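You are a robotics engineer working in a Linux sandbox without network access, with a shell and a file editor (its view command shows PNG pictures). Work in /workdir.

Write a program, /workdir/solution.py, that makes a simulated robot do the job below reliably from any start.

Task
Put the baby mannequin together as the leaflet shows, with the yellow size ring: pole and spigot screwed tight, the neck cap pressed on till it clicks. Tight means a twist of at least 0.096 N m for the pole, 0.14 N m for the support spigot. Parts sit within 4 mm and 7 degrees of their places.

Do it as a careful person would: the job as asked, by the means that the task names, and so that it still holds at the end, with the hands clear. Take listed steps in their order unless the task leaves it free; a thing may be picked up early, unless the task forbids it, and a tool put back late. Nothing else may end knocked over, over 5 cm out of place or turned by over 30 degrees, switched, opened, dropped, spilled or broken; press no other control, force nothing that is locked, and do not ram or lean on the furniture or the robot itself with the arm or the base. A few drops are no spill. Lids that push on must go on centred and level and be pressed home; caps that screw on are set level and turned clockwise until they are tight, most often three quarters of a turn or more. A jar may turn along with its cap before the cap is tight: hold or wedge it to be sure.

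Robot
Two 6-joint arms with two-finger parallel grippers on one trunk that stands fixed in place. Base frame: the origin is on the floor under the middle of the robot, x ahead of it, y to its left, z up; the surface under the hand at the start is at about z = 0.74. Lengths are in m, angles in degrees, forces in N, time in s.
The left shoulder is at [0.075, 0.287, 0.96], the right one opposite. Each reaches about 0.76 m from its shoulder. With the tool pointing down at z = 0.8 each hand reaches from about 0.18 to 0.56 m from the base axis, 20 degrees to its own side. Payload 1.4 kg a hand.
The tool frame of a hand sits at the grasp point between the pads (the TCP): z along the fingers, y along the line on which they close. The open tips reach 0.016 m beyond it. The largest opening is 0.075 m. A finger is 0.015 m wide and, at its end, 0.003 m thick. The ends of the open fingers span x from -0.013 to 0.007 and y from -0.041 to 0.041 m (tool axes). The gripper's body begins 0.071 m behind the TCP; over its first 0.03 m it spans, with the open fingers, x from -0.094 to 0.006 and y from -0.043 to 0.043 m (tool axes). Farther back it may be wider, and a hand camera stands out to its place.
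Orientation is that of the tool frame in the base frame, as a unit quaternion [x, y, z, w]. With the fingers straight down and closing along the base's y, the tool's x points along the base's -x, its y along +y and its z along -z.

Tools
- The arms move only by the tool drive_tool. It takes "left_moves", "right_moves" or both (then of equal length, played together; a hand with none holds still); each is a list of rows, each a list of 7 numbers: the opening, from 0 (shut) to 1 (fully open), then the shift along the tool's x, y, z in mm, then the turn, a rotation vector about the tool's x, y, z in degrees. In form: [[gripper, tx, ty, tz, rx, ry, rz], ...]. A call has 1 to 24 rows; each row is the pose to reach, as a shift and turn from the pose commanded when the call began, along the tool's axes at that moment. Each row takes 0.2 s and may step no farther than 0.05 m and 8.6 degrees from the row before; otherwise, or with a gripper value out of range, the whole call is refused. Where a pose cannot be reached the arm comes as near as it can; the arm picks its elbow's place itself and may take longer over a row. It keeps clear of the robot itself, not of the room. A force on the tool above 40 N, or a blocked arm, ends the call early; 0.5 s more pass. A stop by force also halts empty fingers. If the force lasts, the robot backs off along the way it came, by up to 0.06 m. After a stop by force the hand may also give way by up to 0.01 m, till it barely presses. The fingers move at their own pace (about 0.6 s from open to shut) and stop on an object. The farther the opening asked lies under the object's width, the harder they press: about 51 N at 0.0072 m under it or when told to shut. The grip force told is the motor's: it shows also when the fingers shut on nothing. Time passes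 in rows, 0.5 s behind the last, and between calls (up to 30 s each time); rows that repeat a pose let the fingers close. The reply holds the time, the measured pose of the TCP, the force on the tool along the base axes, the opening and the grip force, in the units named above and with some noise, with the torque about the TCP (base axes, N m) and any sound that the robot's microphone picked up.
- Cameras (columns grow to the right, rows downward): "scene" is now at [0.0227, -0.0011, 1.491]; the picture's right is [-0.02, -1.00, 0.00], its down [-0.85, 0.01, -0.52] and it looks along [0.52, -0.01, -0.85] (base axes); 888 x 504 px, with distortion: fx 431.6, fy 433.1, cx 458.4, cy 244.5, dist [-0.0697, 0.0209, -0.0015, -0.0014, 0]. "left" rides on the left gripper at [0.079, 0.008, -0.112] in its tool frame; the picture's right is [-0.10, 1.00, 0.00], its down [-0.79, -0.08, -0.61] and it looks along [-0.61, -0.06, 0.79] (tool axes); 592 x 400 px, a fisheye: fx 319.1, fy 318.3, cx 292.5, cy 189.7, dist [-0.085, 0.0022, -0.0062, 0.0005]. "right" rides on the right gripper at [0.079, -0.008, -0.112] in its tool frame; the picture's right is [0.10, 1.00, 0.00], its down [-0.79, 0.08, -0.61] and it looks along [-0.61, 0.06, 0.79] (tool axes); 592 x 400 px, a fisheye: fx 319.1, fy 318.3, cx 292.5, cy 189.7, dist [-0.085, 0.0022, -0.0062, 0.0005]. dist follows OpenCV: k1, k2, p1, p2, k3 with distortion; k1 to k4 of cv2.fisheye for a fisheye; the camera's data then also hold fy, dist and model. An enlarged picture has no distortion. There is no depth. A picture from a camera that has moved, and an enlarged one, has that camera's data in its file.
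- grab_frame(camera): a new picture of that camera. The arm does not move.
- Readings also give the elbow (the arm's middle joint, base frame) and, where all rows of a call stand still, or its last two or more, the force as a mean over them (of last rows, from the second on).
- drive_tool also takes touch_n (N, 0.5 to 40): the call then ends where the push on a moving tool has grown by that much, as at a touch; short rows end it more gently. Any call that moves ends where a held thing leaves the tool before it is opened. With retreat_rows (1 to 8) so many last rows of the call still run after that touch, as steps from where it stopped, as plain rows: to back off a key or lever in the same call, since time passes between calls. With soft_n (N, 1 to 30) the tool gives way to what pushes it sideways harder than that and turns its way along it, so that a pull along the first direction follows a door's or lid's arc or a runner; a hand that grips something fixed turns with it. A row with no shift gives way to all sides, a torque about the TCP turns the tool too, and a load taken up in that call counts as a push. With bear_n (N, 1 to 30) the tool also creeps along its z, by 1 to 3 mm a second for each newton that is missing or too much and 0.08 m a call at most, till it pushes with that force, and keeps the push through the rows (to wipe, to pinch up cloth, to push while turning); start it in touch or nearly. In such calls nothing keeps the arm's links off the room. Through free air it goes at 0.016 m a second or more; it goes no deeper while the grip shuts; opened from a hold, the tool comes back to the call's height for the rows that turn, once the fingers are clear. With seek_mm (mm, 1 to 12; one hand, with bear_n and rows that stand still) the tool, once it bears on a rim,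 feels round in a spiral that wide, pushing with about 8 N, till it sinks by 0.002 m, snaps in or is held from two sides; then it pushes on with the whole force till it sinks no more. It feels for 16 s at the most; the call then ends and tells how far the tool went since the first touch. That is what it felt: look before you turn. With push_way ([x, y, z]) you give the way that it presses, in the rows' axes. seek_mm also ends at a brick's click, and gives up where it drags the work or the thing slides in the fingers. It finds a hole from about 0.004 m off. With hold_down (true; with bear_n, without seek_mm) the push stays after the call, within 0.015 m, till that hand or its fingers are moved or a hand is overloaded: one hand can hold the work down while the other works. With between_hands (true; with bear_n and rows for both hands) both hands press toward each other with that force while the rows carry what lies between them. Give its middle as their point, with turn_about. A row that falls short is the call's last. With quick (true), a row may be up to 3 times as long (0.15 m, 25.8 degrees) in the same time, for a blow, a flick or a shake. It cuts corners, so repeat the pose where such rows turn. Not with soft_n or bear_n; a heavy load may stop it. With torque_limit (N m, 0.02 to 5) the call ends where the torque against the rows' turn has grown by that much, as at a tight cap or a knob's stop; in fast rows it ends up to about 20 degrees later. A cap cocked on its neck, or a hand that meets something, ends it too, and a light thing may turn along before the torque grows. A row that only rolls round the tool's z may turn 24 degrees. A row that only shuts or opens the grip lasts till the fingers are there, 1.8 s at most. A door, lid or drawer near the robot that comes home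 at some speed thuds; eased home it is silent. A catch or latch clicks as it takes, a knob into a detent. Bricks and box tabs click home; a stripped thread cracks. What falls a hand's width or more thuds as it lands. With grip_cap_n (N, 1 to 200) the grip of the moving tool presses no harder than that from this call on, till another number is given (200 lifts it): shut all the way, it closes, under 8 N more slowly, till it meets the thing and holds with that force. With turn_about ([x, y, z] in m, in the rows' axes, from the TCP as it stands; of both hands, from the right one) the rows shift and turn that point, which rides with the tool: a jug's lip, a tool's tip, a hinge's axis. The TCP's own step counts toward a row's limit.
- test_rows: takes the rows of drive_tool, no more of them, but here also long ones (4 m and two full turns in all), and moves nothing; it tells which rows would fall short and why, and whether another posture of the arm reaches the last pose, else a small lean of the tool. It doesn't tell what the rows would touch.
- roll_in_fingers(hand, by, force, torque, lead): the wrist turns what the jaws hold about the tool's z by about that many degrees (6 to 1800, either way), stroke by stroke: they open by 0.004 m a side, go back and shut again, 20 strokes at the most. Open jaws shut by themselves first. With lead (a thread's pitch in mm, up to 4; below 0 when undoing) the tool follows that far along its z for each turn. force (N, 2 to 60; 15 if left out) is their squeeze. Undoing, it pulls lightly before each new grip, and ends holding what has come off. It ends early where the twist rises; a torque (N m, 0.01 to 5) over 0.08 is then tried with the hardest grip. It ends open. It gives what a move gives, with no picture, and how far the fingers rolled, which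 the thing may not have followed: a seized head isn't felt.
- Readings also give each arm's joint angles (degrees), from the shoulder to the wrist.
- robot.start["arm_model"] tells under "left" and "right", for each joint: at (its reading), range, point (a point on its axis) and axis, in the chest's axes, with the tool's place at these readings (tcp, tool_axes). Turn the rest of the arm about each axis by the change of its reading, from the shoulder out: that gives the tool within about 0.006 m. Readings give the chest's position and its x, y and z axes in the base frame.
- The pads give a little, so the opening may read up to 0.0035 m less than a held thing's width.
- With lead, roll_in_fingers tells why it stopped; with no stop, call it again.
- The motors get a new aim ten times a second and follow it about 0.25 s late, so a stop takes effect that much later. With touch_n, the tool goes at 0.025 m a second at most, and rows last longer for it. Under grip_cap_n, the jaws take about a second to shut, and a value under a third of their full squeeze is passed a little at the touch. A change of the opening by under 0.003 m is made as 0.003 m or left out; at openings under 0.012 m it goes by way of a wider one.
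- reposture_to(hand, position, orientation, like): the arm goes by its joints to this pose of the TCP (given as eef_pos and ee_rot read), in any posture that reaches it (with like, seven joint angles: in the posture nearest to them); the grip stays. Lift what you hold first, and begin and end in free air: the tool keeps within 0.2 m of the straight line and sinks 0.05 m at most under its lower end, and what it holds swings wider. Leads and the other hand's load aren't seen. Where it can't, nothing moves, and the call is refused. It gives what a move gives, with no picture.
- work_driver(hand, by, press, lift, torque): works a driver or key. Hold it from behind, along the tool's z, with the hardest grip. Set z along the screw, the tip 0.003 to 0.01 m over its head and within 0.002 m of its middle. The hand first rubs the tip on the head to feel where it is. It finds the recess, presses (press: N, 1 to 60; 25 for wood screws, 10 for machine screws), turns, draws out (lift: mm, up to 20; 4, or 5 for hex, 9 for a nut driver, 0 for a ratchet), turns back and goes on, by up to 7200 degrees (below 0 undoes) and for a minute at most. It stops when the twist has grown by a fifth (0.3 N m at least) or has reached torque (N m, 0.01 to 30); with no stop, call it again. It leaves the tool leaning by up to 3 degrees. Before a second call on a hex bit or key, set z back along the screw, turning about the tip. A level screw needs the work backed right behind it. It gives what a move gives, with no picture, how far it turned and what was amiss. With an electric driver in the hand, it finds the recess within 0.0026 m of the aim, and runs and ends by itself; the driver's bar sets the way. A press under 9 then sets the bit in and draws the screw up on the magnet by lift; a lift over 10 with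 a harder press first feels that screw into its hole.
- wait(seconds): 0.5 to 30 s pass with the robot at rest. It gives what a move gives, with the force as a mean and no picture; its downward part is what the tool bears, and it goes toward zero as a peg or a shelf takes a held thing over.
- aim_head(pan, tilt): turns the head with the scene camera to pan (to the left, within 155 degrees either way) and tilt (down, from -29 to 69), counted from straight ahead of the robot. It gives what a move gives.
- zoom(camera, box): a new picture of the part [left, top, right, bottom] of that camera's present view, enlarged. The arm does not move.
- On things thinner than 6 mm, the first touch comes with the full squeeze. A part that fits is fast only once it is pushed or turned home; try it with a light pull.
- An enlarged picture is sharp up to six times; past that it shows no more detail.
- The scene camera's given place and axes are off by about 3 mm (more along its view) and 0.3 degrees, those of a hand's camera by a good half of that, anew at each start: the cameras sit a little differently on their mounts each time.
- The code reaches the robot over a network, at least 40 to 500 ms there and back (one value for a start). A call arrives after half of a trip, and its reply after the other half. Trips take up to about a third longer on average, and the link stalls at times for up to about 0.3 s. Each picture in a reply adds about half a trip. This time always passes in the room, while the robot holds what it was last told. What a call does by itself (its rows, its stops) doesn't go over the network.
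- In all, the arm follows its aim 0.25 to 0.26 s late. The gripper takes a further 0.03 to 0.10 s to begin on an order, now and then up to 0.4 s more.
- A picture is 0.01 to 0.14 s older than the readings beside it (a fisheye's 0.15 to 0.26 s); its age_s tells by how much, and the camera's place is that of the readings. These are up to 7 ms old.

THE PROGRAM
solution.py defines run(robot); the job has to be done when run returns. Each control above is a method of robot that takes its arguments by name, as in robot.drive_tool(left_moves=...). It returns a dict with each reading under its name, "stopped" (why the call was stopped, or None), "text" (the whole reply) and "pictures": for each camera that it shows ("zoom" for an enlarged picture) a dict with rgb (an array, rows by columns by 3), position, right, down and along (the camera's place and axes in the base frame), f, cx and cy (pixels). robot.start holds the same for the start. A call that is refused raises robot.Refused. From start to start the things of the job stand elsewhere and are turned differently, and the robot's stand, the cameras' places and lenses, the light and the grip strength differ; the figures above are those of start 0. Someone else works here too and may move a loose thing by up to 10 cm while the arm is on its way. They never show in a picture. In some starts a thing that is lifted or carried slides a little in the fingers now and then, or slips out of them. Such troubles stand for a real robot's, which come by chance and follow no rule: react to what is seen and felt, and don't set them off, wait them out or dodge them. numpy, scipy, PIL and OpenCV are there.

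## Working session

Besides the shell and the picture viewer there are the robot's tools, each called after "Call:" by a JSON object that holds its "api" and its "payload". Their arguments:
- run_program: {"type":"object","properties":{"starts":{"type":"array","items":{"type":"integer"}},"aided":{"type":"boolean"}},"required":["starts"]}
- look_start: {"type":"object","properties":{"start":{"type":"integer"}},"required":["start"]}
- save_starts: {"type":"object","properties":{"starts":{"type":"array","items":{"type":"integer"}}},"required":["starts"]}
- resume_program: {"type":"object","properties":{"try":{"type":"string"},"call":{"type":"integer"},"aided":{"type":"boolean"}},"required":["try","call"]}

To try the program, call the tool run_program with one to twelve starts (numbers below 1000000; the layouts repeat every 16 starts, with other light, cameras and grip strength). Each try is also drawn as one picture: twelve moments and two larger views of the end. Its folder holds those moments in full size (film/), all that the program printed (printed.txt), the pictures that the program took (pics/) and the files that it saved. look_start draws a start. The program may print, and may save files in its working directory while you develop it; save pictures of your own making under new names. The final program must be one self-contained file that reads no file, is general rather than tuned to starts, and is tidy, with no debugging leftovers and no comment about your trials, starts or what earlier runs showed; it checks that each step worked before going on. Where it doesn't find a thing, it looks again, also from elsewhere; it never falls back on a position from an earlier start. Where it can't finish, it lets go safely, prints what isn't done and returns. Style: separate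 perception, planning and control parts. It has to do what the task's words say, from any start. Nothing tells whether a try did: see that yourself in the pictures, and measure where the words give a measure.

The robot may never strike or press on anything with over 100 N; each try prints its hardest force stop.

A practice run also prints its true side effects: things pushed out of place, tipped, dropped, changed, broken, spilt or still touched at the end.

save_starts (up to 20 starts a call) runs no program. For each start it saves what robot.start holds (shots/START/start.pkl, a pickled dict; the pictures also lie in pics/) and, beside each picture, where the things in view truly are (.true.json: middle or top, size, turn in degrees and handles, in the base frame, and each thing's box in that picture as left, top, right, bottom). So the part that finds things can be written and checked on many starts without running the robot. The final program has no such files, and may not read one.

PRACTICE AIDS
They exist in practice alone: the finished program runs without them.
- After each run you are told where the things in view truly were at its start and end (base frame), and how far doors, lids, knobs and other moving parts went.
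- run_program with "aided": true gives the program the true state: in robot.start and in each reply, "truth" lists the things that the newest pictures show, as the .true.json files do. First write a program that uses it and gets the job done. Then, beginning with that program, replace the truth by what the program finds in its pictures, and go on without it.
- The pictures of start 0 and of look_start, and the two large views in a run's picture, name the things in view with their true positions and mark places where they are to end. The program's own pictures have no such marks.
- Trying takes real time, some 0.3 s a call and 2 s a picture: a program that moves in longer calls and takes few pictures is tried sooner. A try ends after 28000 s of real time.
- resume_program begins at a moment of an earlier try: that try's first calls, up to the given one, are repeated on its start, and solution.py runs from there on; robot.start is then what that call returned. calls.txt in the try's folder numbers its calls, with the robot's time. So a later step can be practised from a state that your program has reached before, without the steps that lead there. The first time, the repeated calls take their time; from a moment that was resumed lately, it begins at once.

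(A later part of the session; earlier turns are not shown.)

```bash
cd /workdir; cat src/55_plans.py
```

```text
# ======================================================================================
# Planning: which hand takes a part, how, and by which stops and hand-overs
# ======================================================================================

class Site:
    """A place of a part, and what it costs each hand to hold the part there by each grasp."""

    def __init__(self, rooms, grasps, T, rise=0.04, extra=0.0):
        self.rooms, self.grasps, self.T, self.rise = rooms, grasps, T, rise
        lies = len(grasps.spins) > 2 and abs(T[2, 2]) < 0.9
        self.spins = turn(UP * np.arctan2(T[2, 1], T[2, 0]) * lies) @ grasps.spins
        self.tools = T @ self.spins @ grasps.T[:, None]
        self.costs = np.full((2, *self.tools.shape[:2]), np.inf)
        self.checked = np.zeros(self.costs.shape[:2], bool)
        up = self.tools[..., 2, :]
        fingers = up[..., :3] @ FINGER_BALLS[:, :3].T - FINGER_BALLS[:, 3] - up[..., 1:2] * FINGER_BALLS[:, 1]
        fingers -= np.abs(up[..., 1:2]) * (grasps.opening[:, None, None] / 2 + FINGER_BALLS[:, 1])
        palm = up[..., :3] @ PALM_BALLS[:, :3].T - PALM_BALLS[:, 3]
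        clear = np.minimum(fingers.min(-1), palm.min(-1) - 3 * MM) + up[..., 3] > TABLE_Z + 0.5 * MM
        for costs, room in zip(self.costs, rooms):
            margin = room.hand.margin(room.hand.rough(self.stations(self.tools[clear]))).min(-1)
            costs[clear] = np.where(margin > 2 * DEG, 4 * np.exp(-margin / (6 * DEG)), np.inf)
        self.costs += (grasps.cost / 2 + extra)[:, None]

    def stations(self, tools):
        """The poses that a hand passes here: at the grasp, backed off, and raised."""
        backed = [tools @ shift(UP * -back) for back in Grasps.BACKS]
        return np.stack(backed + [shift(UP * self.rise) @ tools], -3)

    def check(self, h, g):
        """Adds the cost of coming near other things."""
        usable, room = np.isfinite(self.costs[h, g]), self.rooms[h]
        actual = room.hand.rough(self.stations(self.tools[g, usable]))
        gaps = room.gaps(actual, tool_balls(self.grasps.opening[g]))[1].min(-1)
        self.costs[h, g, usable] += np.where(gaps > 1.5 * MM, 4 * np.exp(-gaps.clip(0) / (4 * MM)), np.inf)
        self.checked[h, g] = True

    def least(self):
        """The cost of the best way to hold the part here."""
        while True:
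            h, g, _ = np.unravel_index(self.costs.argmin(), self.costs.shape)
            if self.checked[h, g] or np.isinf(self.costs.min()):
                return self.costs.min()
            self.check(h, g)

    def shun(self, h, T, cost):
        """Makes the tool poses near this one dearer."""
        near = norm(self.tools[..., :3, 3] - T[:3, 3]) < 0.02
        self.costs[h] += np.where(near & ((self.tools[..., :3, :3] * T[:3, :3]).sum((-1, -2)) > 2.9), cost, 0)

    def only(self, h):
        """The part is in this hand already, by the last of the grasps."""
        self.costs[:], self.checked[:] = np.inf, True
        self.costs[h, -1, 0], self.spins = 0, [np.eye(4)]

    def spin(self, h, g):
        return self.spins[self.costs[h, g].argmin()]


class Hold:
    """A hand and its grasp: the tool's pose in the part's frame."""

    def __init__(self, hand, T, width):
        self.hand, self.T, self.width = hand, T, width


class Plan:
    """The holds by which a part gets to the goal: one of the poses asked for, or else a stop on the table."""

    def __init__(self, cost=np.inf, holds=(), goal=None, final=False):
        self.cost, self.holds, self.goal, self.final = cost, holds, goal, final


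class Nudge:
    """The best pose from which shut fingers, their tips at a given point, shove a part by so much."""
    WAY = np.linspace(0, 1, 6)
    ANGLES = np.mgrid[-60:61:15, 10:71:7.5, -110:111:22].reshape(3, -1) * DEG
    TIP = UP * 0.015

    def __init__(self, room, body, move, tip):
        self.hand, self.worth = hand, _ = room.hand, -np.inf
        self.inside = norm((tip - body.middle())[:2]) < MM
        self.move = move + unit(move) * 6 * MM
        tools = poses(leaning(*self.ANGLES[:2]) @ rotations(UP, self.ANGLES[2]), tip) @ shift(-self.TIP)
        stations = [tools @ shift(UP * -Grasps.BACKS[-1])] + [shift(self.move * t) @ tools for t in self.WAY]
        actual = hand.rough(np.stack(stations, 1))
        margin = hand.margin(actual).min(1)
        usable = np.flatnonzero(margin > 2 * DEG)
        if not self.inside:
            own = Room(hand, room.table, [body]).gaps(actual[usable, :2], tool_balls(0))[1]
            usable = usable[(own.min(1) > 3 * MM) & (own[:, 1] < 9 * MM)]
        low, gaps = (a.min(1) for a in room.gaps(actual[usable], tool_balls(0)))
        worth = np.minimum(gaps / (6 * MM), margin[usable] / (5 * DEG)).clip(0, 3) - 2 * self.ANGLES[1, usable]
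        worth[np.minimum(gaps, low + MM) < 3 * MM] = -np.inf
        if len(usable):
            self.worth, self.tool = worth.max() + self.inside, tools[usable[worth.argmax()]]

    @staticmethod
    def tips(body, move):
        """Where the tips may begin: in a ring's hole, or behind the part."""
        points, way, middle = apply(body.world(), cloud(body.shape)), unit(move), body.middle()
        if body.name in RINGS:
            return [np.r_[middle[:2], points[:, 2].max() - 4 * MM]]
        behind = ((middle - points) @ way)[np.abs((points - middle) @ np.cross(UP, way)) < 8 * MM].max()
        return [middle - way * (behind + more * MM) - UP * 3 * MM for more in (9, 16, 26)]


def tools_gap(A, B, opening):
    """The gap between two tools at these poses, the second also on its way there."""
    tool = tool_balls(opening)
    first, second = apply(A, tool[:, :3]), apply(B, tool[:, :3] - Grasps.BACKS[:, None, None] * UP)
    return (norm(first[:, None, None] - second) - tool[:, 3, None, None] - tool[:, 3]).min()


class Planner:
    STOP_COST, HARD = 3.5, 5.0

    def __init__(self, cell):
        self.cell = cell
        self.failures = []
        random = np.random.default_rng(0)
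        self.in_air = poses(Rotation.random(12000, random).as_matrix(),
                            random.uniform((0.33, -0.4, 0.86), (0.55, 0.4, 1.15), (12000, 3)))

    def room(self, hand, without=(), extra=(), alone=False):
        """The obstacles for a hand; alone leaves out the other arm."""
        other = self.cell.other(hand)
        bodies = [b for b in self.cell.things if hand.tool not in b.chain() and b not in without] + list(extra)
        centres, radii = other.balls(other.actual(), tool_balls(other.width))
        return Room(hand, self.cell.table, bodies, None if alone else np.c_[centres, radii])

    def rooms(self, without=(), extra=()):
        return [self.room(hand, without, extra, True) for hand in self.cell.hands]

    def site(self, rooms, grasps, T, *more):
        site = Site(rooms, grasps, T, *more)
        for hand, tool in self.failures:
            site.shun(self.cell.hands.index(hand), tool, 1.5)
        return site

    def free_places(self, body, count=6, away=None):
        """Poses in which a part can rest on the table, near both hands and with room round it."""
        table, foot = self.cell.table, self.cell.named("foot")[0]
        spare = table.spare([b for b in self.cell.things if b is not body and not self.cell.holder_of(b)])
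        spots = np.mgrid[0.34:0.64:0.01, -0.5:0.5:0.01, 0:1].reshape(3, -1).T
        plain = body.name not in LYING + tuple(SYMMETRY)
        rests = (spins(1 if plain else 12)[:, None] @ np.array(RESTS[body.name][::2])).reshape(-1, 4, 4)
        rims = [apply(T, cloud(body.shape, body.shape.radius / 3)) for T in rests]
        room = np.array([spare[table.index(spots[:, None] + rim)].min(1) for rim in rims])
        worth = room.max(0).clip(0, 0.06) + room.mean(0).clip(0, 0.06) - 0.25 * norm(spots - (0.43, 0, 0))
        worth[(room.max(0) < 0.012) | (table.inside[table.index(spots)] < 0.05)] = -np.inf
        worth -= 0.03 * (norm((spots - foot.middle())[:, :2]) < 0.13 + body.shape.radius)
        if away is not None:
            worth[norm((spots - away)[:, :2]) < 0.12 + body.shape.radius] = -np.inf
        places = []
        for _ in range(count):
            i = worth.argmax()
            if np.isfinite(worth[i]):
                places += list(shift(spots[i] + MM * UP) @ rests[room[:, i] > max(0.01, 0.5 * room[:, i].max())])
                worth[norm(spots - spots[i]) < 0.09] = -np.inf
        return places

    def foot_place(self, foot):
        """A pose of the foot where the hands can work much better on it than now, if there is one."""
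        table, here = self.cell.table, foot.world()[:3, 3]
        spots = here + np.mgrid[-0.2:0.1:0.005, -0.2:0.2:0.005, 0:1].reshape(3, -1).T
        spare = table.spare([b for b in self.cell.things if b is not foot])[table.index(spots)] - foot.shape.radius
        near, far = np.sort([norm((spots - hand.base()[:3, 3])[:, :2]) for hand in self.cell.hands], 0)
        worth = spare.clip(0, 0.03) - 2 * (near - 0.43).clip(0) - 0.4 * (far - 0.45).clip(0) - 0.04 * norm(spots - here)
        best = np.where(spare > 0.007, worth, -np.inf).argmax()
        if spare[best] > 0.007 and worth[best] > worth[norm(spots - here).argmin()] + 0.02:
            return shift(spots[best] - here + MM * UP) @ foot.world()
        return None

    def plan(self, body, goals, rise=0.04, stops=True):
        """The cheapest way to bring a part to one of the goal poses, as far as its first stop."""
        rooms, grasps, hand = self.rooms([body]), GRASPS[body.name], self.cell.holder_of(body)
        if hand:
            grasps = grasps.including(inv(body.T), hand.width + 2 * MM)
        source = self.site(rooms, grasps, body.world())
        if hand:
            source.only(self.cell.hands.index(hand))
        if np.isinf(source.least()) or not len(goals):
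            return Plan()
        limb = body.name == "arm"
        unsteady = grasps.cost / 2 + np.abs(grasps.T[:, 2, 3] + 0.01) / 0.025 * limb
        ends = [self.site(rooms, grasps, T, rise, unsteady * stops) for T in goals]
        plan = self.chain(source, [], ends, limb and stops)
        if stops and plan.cost > self.STOP_COST + (7 if limb else 1.5):
            places = self.free_places(body, 2 if limb else 6)
            plan = self.chain(source, [self.site(rooms, grasps, T) for T in places], ends, limb)
        return plan

    def chain(self, source, stops, ends, may_pass):
        """Searches a graph of sites and holds; clearance is checked only where the best chain passes."""
        sites, grasps, hands = [source, *stops, *ends], source.grasps, self.cell.hands
        reached = np.array([np.isfinite(site.costs).any(-1) for site in sites])
        h, g = np.nonzero(reached[0] | reached[-len(ends):].any(0))
        n, held = len(sites), grasps.T[g]
        graph = np.full((n + len(g), n + len(g)), np.inf)
        if may_pass:
            facing = held[:, :3, 2] @ held[:, :3, 2].T
            fit = (cdist(held[:, :3, 3], held[:, :3, 3]) > 0.045) & (facing < 0.1) & (h[:, None] != h)
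            graph[n:, n:] = np.where(fit, self.STOP_COST + facing + grasps.cost[g, None] + grasps.cost[g], np.inf)

        def enter(s):
            costs = sites[s].costs[h, g].min(-1) + 1e-3
            graph[n:, s] = costs + self.STOP_COST * (s <= len(stops))
            graph[s, n:] = costs if s <= len(stops) else np.inf

        def sound(s, node):
            way = h[node - n], g[node - n]
            if sites[s].checked[way]:
                return True
            sites[s].check(*way)
            enter(s)
            return False

        def passable(a, b):
            first, second = (Hold(hands[h[k - n]], held[k - n], 0) for k in (a, b))
            if tools_gap(first.T, second.T, OPEN) > 0.012 and self.meeting(first, second, source.rooms) is not None:
                return True
            alike = [(np.abs(held - hold.T).max((1, 2)) < 0.05) & (h == h[k - n]) for hold, k in ((first, a), (second, b))]
            graph[n:, n:][np.ix_(*alike)] += 0.5
            graph[a, b] = np.inf
            return False

        for s in range(n):
            enter(s)
        for _ in range(1500):
            totals, before = dijkstra(graph, indices=0, return_predecessors=True)
            path = [n - len(ends) + totals[n - len(ends):n].argmin()]
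            if not np.isfinite(totals[path[0]]):
                break
            while path[0]:
                path.insert(0, before[path[0]])
            steps = list(zip(path, path[1:]))
            if (all([sound(*sorted(step)) for step in steps if min(step) < n])
                    and all(passable(*step) for step in steps if min(step) >= n)):
                ways = [(h[k - n], g[k - n]) for k in itertools.takewhile(lambda k: k >= n, path[1:])]
                site, spin = sites[path[len(ways) + 1]], source.spin(*ways[0])
                holds = [Hold(hands[i], spin @ grasps.T[k], grasps.width[k]) for i, k in ways]
                return Plan(totals[path[-1]], holds, site.T @ site.spin(*ways[-1]) @ inv(spin), site in ends)
        return Plan()

    def meeting(self, first, second, rooms):
        """A pose of a part in free air where it can pass from one hold to the other, if there is one."""
        tools = [(hold.hand, hold.T @ shift(UP * -back)) for back in (0, 0.06) for hold in (first, second)]
        places, margins = self.in_air, np.full(len(self.in_air), np.inf)
        for hand, T in tools:
            margins = np.minimum(margins, hand.margin(hand.rough(places @ T)))
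            places, margins = places[margins > 5 * DEG], margins[margins > 5 * DEG]
        if not len(places):
            return None
        postures = [(hand, hand.rough(places @ T)) for hand, T in tools]
        gaps = np.min([rooms[self.cell.hands.index(hand)].gap(q, PALM_BALLS) for hand, q in postures], 0)
        (a, r), (b, s) = (hand.balls(q, PALM_BALLS) for hand, q in postures[:2])
        gaps = np.minimum(gaps, (norm(a[:, :, None] - b[:, None]) - r[:, None] - s).min((1, 2)))
        body = np.min([room.tree.query(places[:, :3, 3])[0] for room in rooms], 0) - 0.11
        worth = np.min([gaps / 0.04, body / 0.02, margins / (20 * DEG)], 0)
        best = (worth - (places[:, 2, 3] - TABLE_Z)).argmax()
        return places[best] if worth[best] > 0.35 else None

    def effort(self, body, rooms, T=None):
        """What it costs to take a part where it lies, or in another pose."""
        return self.site(rooms, GRASPS[body.name], body.world() if T is None else T).least()

    def later_rooms(self, body):
        """The obstacles as they will be when it is this part's turn."""
        ghosts, hosts = [], {b.name: b for b in self.cell.things if b.parent or b.name == "foot"}
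        earlier = [name for name in ORDER[:ORDER.index(body.name)] if name not in hosts and name != "arm"]
        for name in earlier:
            hosts[name] = Body(name, SHAPES[name], seats(name, hosts[JOINTS[name].host])[0])
            ghosts.append(hosts[name])
        return self.rooms([body] + [b for b in self.cell.things if b.name in earlier], ghosts)

    def hindrance(self, body):
        """A loose part that has to be moved before this one can be taken, if there is one."""
        near = [b for b in self.cell.things if b.name in JOINTS and b.parent is None and b is not body
                and norm(b.middle() - body.middle()) < 0.2 + b.shape.radius]
        near.sort(key=lambda b: norm(b.middle() - body.middle()))
        eye = body.middle() + 3 * UP
        owners = first_hit(eye, unit(apply(body.world(), sample_of(body.shape)[0]) - eye), [body] + near)[2]
        covered = np.bincount(owners[owners > 0] - 1, minlength=len(near)) / len(owners)
        if covered.max(initial=0) > 0.12:
            return near[covered.argmax()]
        now = self.effort(body, self.rooms([body]))
        tests = [lambda group: self.effort(body, self.rooms([body, *group])) < now - 2] * bool(now > self.HARD)
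        if np.isinf(now) and not (tests[0](near) or self.nudge(body)):
            tests.append(lambda group: self.nudge(body, group))
        for helps in tests:
            if near and helps(near):
                groups = [[b] for b in near] + list(itertools.combinations(near, 2)) + [near]
                return next(group[0] for group in groups if helps(group))
        return None

    def nudge(self, body, without=()):
        """For a part that no hand can take: how shut fingers can shove it to where one can."""
        table, rooms, T = self.cell.table, self.rooms([body, *without]), body.world()
        spare = table.spare([b for b in self.cell.things if b not in (body, *without)])
        points = apply(T, sample_of(body.shape)[0])
        points = points[spare[table.index(points)] > 6 * MM]
        moves = [heading(a * DEG) * length for a in range(60, 301, 15) for length in (0.04, 0.07, 0.1)]
        moves = [m for m in moves if spare[table.index(points + m * Nudge.WAY[:, None, None])].min(initial=1) > 0]
        costs = np.array([self.effort(body, rooms, shift(m) @ T) + 15 * norm(m) for m in moves])
        for i in np.argsort(costs)[:np.isfinite(costs).sum()]:
            best = max((Nudge(room, body, moves[i], tip) for room in rooms for tip in Nudge.tips(body, moves[i])),
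                       key=lambda nudge: nudge.worth)
            if np.isfinite(best.worth):
                return best
        return None

    def opening(self, hold, body):
        """The opening that leaves the fingers the most room on both of their sides."""
        room, tool = self.room(hold.hand, [body], alone=True), body.world() @ hold.T
        actual = hold.hand.rough(np.array([tool @ shift(UP * -back) for back in Grasps.BACKS]))
        actual = np.where(np.isfinite(actual), actual, hold.hand.actual())

        def worth(opening):
            table, things = room.gaps(actual, tool_balls(opening))
            return min(table.min() + 5 * MM, things.min(), (opening - hold.width) / 2) + opening / 100

        return max(np.minimum(hold.width + np.array([10, 14, 18, 24]) * MM, OPEN), key=worth)

    def strokes(self, body, point):
        """The hand and the first and last azimuth of the widest turn about an upright axis."""
        best = (0, None, 0, 0)
        for room in self.rooms(body.chain()):
            hand, radial = room.hand, point - room.hand.base()[:3, 3]
            azimuths = np.arctan2(radial[1], radial[0]) + np.arange(-120, 121, 5) * DEG
            actual = hand.rough(poses(leaning(azimuths, 0 * azimuths), point + UP * [[[0]], [[0.025]]]))
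            margin = hand.margin(actual).min(0)
            usable = margin > 4 * DEG
            usable[usable] = room.gaps(actual[0, usable], tool_balls(0.042))[1] > 8 * MM
            for a, b in np.flatnonzero(np.diff(np.r_[0, usable, 0])).reshape(-1, 2):
                worth = (b - a) + np.median(margin[a:b]) / DEG / 4
                best = max(best, (worth, hand, azimuths[b - 1], azimuths[a]), key=lambda offer: offer[0])
        if best[2] - best[3] < 40 * DEG:
            raise Trouble(f"no hand can turn the {body.name}")
        return best[1:]
```

```bash
cd /workdir; cat src/60_motion.py src/65_insert.py
```

```text
# ======================================================================================
# Control: moving the arms
# ======================================================================================

class Drive:
    """Moves one arm, making up for the friction and the softness of its joints."""
    STIFFNESS = np.array([80, 80, 80, 10, 10, 10.0])
    PLAY = np.array([0.35, 1.4, 1.0, 1.35, 1.0, 1.05]) * DEG
    TAP = np.array([0.75, 1.8, 1.55, 1.7, 1.25, 1.2]) * DEG

    def __init__(self, cell, hand):
        self.cell, self.hand = cell, hand
        self.aim, self.drift, self.grip = hand.q.copy(), np.zeros(6), 1.0
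        self.taps, self.play = np.array([self.TAP, self.TAP]), self.PLAY.copy()
        self.record = []

    def rows(self, rows, **options):
        return self.cell.call("drive_tool", **{self.hand.name + "_moves": rows}, **options)

    def sag(self, q):
        return self.drift - self.hand.load_torque(q) / self.STIFFNESS

    def command(self, postures, **options):
        """Sends the motors through these postures, one a row."""
        postures = np.clip(postures, self.hand.linkage.low, self.hand.linkage.high)
        marks = [self.aim]
        for q in postures:
            step = twist(inv(self.hand.told(marks[-1])) @ self.hand.told(q))
            count = int(max(norm(step[:3]) / 0.046, norm(step[3:]) / (8 * DEG))) + 1
            marks += list(np.linspace(marks[-1], q, count + 1)[1:])
        for i in range(1, len(marks), 24):
            back = inv(self.hand.told(self.aim))
            steps = [twist(back @ self.hand.told(q)) for q in marks[i:i + 24]]
            reply = self.rows([[self.grip, *(s[:3] / MM).tolist(), *(s[3:] / DEG).tolist()] for s in steps],
                              **options)
            self.aim = marks[i:i + 24][-1]
            if reply["stopped"]:
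                self.aim = self.hand.q + self.sag(self.hand.q)
                break
        return reply

    def led(self, marks):
        """The aims that take the joints through these postures, each led by its friction."""
        lead, leads = np.zeros(6), []
        for step in np.diff(marks, axis=0):
            lead = np.clip(lead + step / (0.15 * DEG), -1, 1)
            leads.append(lead * self.play)
        return np.array([q + self.sag(q) for q in marks[1:]]) + leads, leads[-1]

    def follow(self, postures, pace=0.03, free=True, **options):
        """Moves through read postures by so much a row."""
        marks = [self.hand.q]
        for q in postures:
            step = twist(inv(self.hand.told(marks[-1])) @ self.hand.told(q))
            size = max(norm(step[:3]), 0.22 * norm(step[3:]), 0.15 * np.abs(q - marks[-1]).max())
            marks += list(np.linspace(marks[-1], q, int(size / pace) + 2)[1:])
        aims, lead = self.led(np.array(marks))
        reply = self.command([*aims, aims[-1], aims[-1], aims[-1] - lead], **options)
        if not reply["stopped"] and free:
            miss = np.clip(marks[-1] - self.hand.q, -0.8 * DEG, 0.8 * DEG)
            self.play = np.clip(self.play + 0.3 * miss * lead / self.play, 0.5 * self.PLAY, 1.7 * self.PLAY)
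            self.record.append((marks[-1], lead / self.play, marks[-1] - self.hand.q, marks[-1] - marks[-2], self.hand.load and self.hand.load.name))
        return reply

    def straight(self, T, pace, start=None):
        start = self.hand.tool.T if start is None else start
        step = twist(inv(start) @ T)
        count = int(max(norm(step[:3]), 0.22 * norm(step[3:])) / pace) + 1
        return [self.hand.solve(blend(start, T, t)) for t in np.arange(1, count + 1) / count]

    def line(self, T, pace=0.01, **options):
        """Moves the tool straight to a true pose."""
        return self.follow(self.straight(T, pace), 1.5 * pace, **options)

    def reach(self, T, point=(0, 0, 0), within=2.5 * MM, pace=0.01, **options):
        """Moves straight to a true pose, and once more where this point ends too far off."""
        for _ in range(2):
            reply = self.line(T, pace, **options)
            if reply["stopped"] or norm(apply(T, point) - apply(self.hand.tool.T, point)) < within:
                break
        return reply

    def tap(self, wanted):
        """Moves the joints by small angles with one short pulse, and learns how hard that takes."""
        before, joints = self.hand.q, np.arange(6)
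        way = np.sign(wanted) * (np.abs(wanted) > 0.03 * DEG)
        side = (way > 0).astype(int)
        size = self.taps[side, joints] + np.minimum(np.abs(wanted), 0.8 * DEG) / 0.6
        rest = before + self.sag(before)
        self.command([rest + way * size, rest + wanted.clip(-0.3 * DEG, 0.3 * DEG) * np.abs(way)])
        went = (self.hand.q - before) * way
        seen = np.where(went > 0.07 * DEG, size - went / 0.6, np.maximum(size, self.taps[side, joints] + 0.15 * DEG))
        self.taps[side, joints] += np.abs(way) * 0.75 * (seen - self.taps[side, joints])
        self.taps = self.taps.clip(0.4 * self.TAP, 1.7 * self.TAP)

    def trim(self, T, point=(0, 0, 0), within=1.0 * MM, tries=8):
        """Taps the joints till this point of the tool is near its place in the true pose."""
        for _ in range(tries):
            miss = apply(T, point) - apply(self.hand.tool.T, point)
            askew = rotvec(T[:3, :3] @ self.hand.tool.T[:3, :3].T)
            if norm(miss) < within and norm(askew) < 1.2 * DEG:
                return True
            A = self.hand.jacobian(point) / np.repeat([0.3 * MM, 0.5 * DEG], 3)[:, None]
            b = np.r_[miss / (0.3 * MM), askew / (0.5 * DEG)]
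            self.tap(np.linalg.solve(A.T @ A + np.diag((np.array([1, 0.6, 0.6, 2, 2, 2]) * DEG / 4) ** -2), A.T @ b))
        return False

    def landing(self, point, mouth):
        """Lowered by the shoulder alone: the turn to the mouth's level, the miss there, its slopes."""
        J = self.hand.jacobian(point)[:3]
        gap = mouth - apply(self.hand.tool.T, point)
        slant = J[:2, 1] / J[2, 1]
        return gap[2] / J[2, 1], gap[:2] - slant * gap[2], J[:2] - np.outer(slant, J[2])

    def steer(self, point, mouth, within=0.25 * MM, tries=10):
        """Taps the finer joints till the shoulder's arc would take the point to the mouth."""
        ease = np.array([0.2, 0, 0.05, 1, 1, 0.5])
        for _ in range(tries):
            _, miss, A = self.landing(point, mouth)
            if norm(miss) < within or norm(miss) > 10 * MM:
                return norm(miss) < within
            self.tap(ease * (A.T @ np.linalg.solve((A * ease) @ A.T, miss)))
        return False

    def force_aim(self, point, force):
        """What to add to the motors' aim so that this point of the tool pushes with a force."""
        return self.hand.jacobian(point)[:3].T @ force / self.STIFFNESS

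    def lower(self, point, mouth, depth, force=4.0):
        """Lowers the point by the shoulder alone, till it is so deep in the mouth or bears on it."""
        q, level = self.hand.q, mouth[2] - depth
        extra = self.force_aim(point, -force * UP)
        rest = q + self.sag(q) + np.clip(extra / 2, -0.55 * self.play, 0.55 * self.play)
        rest[1] = (q + self.sag(q))[1] + self.play[1]
        travel, done = self.landing(point, mouth)[0], -0.5 * DEG
        for share in (0.3, 0.65, 1.0):
            goal = travel + share * max(extra[1], 1.2 * DEG)
            steps = np.linspace(done, goal, int(abs(goal - done) / (0.2 * DEG)) + 2)[1:]
            self.command([rest + np.eye(6)[1] * s for s in [*steps, goal]])
            done = goal
            if apply(self.hand.tool.T, point)[2] < level:
                return True
        return False

    def push(self, point, force, path=(), sway=np.zeros(3), pace=1.2 * MM):
        """Pushes with a force while heading through true poses, swaying by a force meanwhile."""
        q, start, marks = self.hand.q, self.hand.tool.T, []
        extra = self.force_aim(point, force)
        for T in path:
            marks += self.straight(T, pace, start)
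            start = T
        if marks:
            aims = self.led(np.array([q, *marks]))[0]
        else:
            aims = np.tile(q + self.sag(q) + np.eye(6)[1] * np.sign(extra[1]) * self.play[1],
                           (int(norm(force) / 2) + 2, 1))
        rows = np.arange(1, len(aims) + 1)[:, None]
        aims = aims + extra * np.minimum(2 * rows / norm(force), 1) + self.force_aim(point, sway) * np.sin(rows * np.pi / 3)
        rest = aims[-1] - self.force_aim(point, sway) * np.sin(len(aims) * np.pi / 3)
        return self.command([*aims, rest])

    def sync(self):
        """Makes the motors' aim known again, in free air."""
        T = self.hand.told(self.hand.q)
        self.aim = self.hand.q.copy()
        return self.cell.call("reposture_to", hand=self.hand.name, position=T[:3, 3].tolist(),
                              orientation=Rotation.from_matrix(T[:3, :3]).as_quat().tolist(),
                              like=np.insert(self.aim / DEG, 2, 0).tolist())

    def relax(self):
        return self.command([self.hand.q + self.sag(self.hand.q)] * 2)

    def set_grip(self, opening, **options):
        self.grip = float(np.clip(opening / OPEN, 0, 1))
        return self.rows([[self.grip, 0, 0, 0, 0, 0, 0]], **options)


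class Insertion:
    """Brings the part in a hand down onto its host, till it has this pose in the host's frame."""
    HOVER = 7 * MM

    def __init__(self, skills, hand, host, seat):
        self.cell, self.hand, self.drive = skills.cell, hand, skills.drives[hand]
        self.body, self.host, self.joint = hand.load, host, JOINTS[hand.load.name]
        self.seat = seat
        if not self.joint.ways:
            turned = inv(host.world()) @ self.body.world()
            self.seat = pose(rot(swing(turned[:3, 2], UP)) @ turned[:3, :3], seat[:3, 3])
        self.outward = unit((host.world() - hand.base())[:3, 3] * (1, 1, 0))
        self.low_side = -self.outward
        self.across = np.cross(UP, self.low_side)

    def lip(self):
        return apply(self.body.T, self.joint.lip)

    def mouth(self):
        return apply(self.host.world() @ self.seat, self.joint.lip) + UP * self.joint.travel

    def gap(self):
        return apply(self.hand.tool.T, self.lip()) - self.mouth()

    def tool(self, gap, tilt=0.0):
        """The tool's pose with the part's lip so far from the mouth, dipping on the low side."""
        R = rot(self.across * tilt) @ (self.host.world() @ self.seat)[:3, :3]
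        return pose(R, self.mouth() + gap) @ shift(-self.joint.lip) @ inv(self.body.T)

    def look(self, reach=2.5 * MM):
        cell, body, hand = self.cell, self.body, self.hand
        point = apply(body.world(), self.joint.lip)
        views = [cell.view(hand), cell.view(hand, point, 0.1 if body.name == 'arm' else max(0.08, 2 * body.shape.radius))]
        if reach > 3 * MM or body.name == 'arm':
            views.append(cell.view(None, point, 0.1 if body.name == 'arm' else 3 * body.shape.radius + 0.06))
        before = body.T.copy()
        loose = [body, self.host.chain()[-1]] + [b for b in cell.named("cover") if b.parent and b is not body]
        fit = cell.observe(views, loose, [hand], reach)
        note("  look", [round(fit.support(b, v)[0], 2) for b in (body, self.host) for v in views], "in hand", twist(inv(before) @ body.T) * 1e3)
        picture("work_" + body.name, views, fit)

    def report(self, what):
        gap = self.gap() / MM
        note("  " + what, np.array([gap @ self.low_side, gap @ self.across, gap[2]]), self.hand.force, self.cell.robot.n, truth(self.cell, self.body))

    def entered(self):
        return self.gap()[2] < -self.joint.bite

    def hover(self, aim):
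        """Holds the part over its mouth, so that lowering it by the shoulder lands it at the aim."""
        drive, joint = self.drive, self.joint
        J = self.hand.jacobian(self.lip())[:3, 1]
        drive.reach(self.tool(aim + J / J[2] * self.HOVER, joint.tilt), self.lip(), 3 * MM)
        for _ in range(3):
            self.look()
            self.report("hover")
            if norm(drive.landing(self.lip(), self.mouth() + aim)[1]) < 1.4 * joint.within:
                break
            drive.steer(self.lip(), self.mouth() + aim, joint.within)

    def hook(self):
        """Draws the tilted part over the rim till its low side catches and it sinks."""
        for pull in (1.5, 2.5, 3.5, 4.5):
            gap = self.gap()
            if self.entered() or gap @ self.low_side < -2.5 * MM:
                break
            path = [self.tool(gap - self.low_side * 2.5 * MM - UP * 1.5 * MM, self.joint.tilt)]
            self.drive.push(self.lip(), -pull * self.low_side - 1.5 * UP, path, 2 * self.across, 0.5 * MM)
            self.report("drawn")

    def stir(self):
        for way in (self.across, self.outward):
            if not self.entered():
                self.drive.push(self.lip(), -2 * UP, [self.tool(self.gap() - UP * 4 * MM)], 3 * way, 0.4 * MM)
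                self.report("stirred")

    def withdraw(self):
        gap = self.gap()
        self.drive.reach(shift(UP * (0.012 - gap[2])) @ self.hand.tool.T, self.lip(), 4 * MM, 0.004, free=False)

    def attempt(self, aside):
        joint = self.joint
        aim = self.low_side * joint.offset + aside
        self.hover(aim)
        self.drive.lower(self.lip(), self.mouth() + aim, joint.bite, 3.0)
        self.report("lowered")
        if joint.tilt:
            self.hook()
        else:
            self.stir()
        return self.entered()

    def settle(self):
        """Rights the part and pushes it down to its seat."""
        joint, gap = self.joint, self.gap()
        path = [self.tool(gap * (1, 1, 0) + UP * max(gap[2] - 3 * MM, -joint.travel))] if joint.tilt else []
        self.drive.push(self.lip(), -0.5 * UP, path + [self.tool(-UP * (joint.travel + MM))], pace=2.5 * MM)
        self.report(f"slid of {joint.travel / MM:.1f}")
        if self.gap()[2] > 3 * MM - joint.travel:
            self.drive.push(self.lip(), -joint.force * UP, [self.tool(-UP * joint.travel)], pace=2.5 * MM)
            self.report(f"pushed of {joint.travel / MM:.1f}")
        self.drive.relax()

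    def run(self):
        self.look(5 * MM)
        for aside in (0, 1, -1):
            if self.attempt(self.across * aside * MM):
                return self.settle()
            self.withdraw()
        raise Trouble(f"the {self.body.name} does not go on")
```

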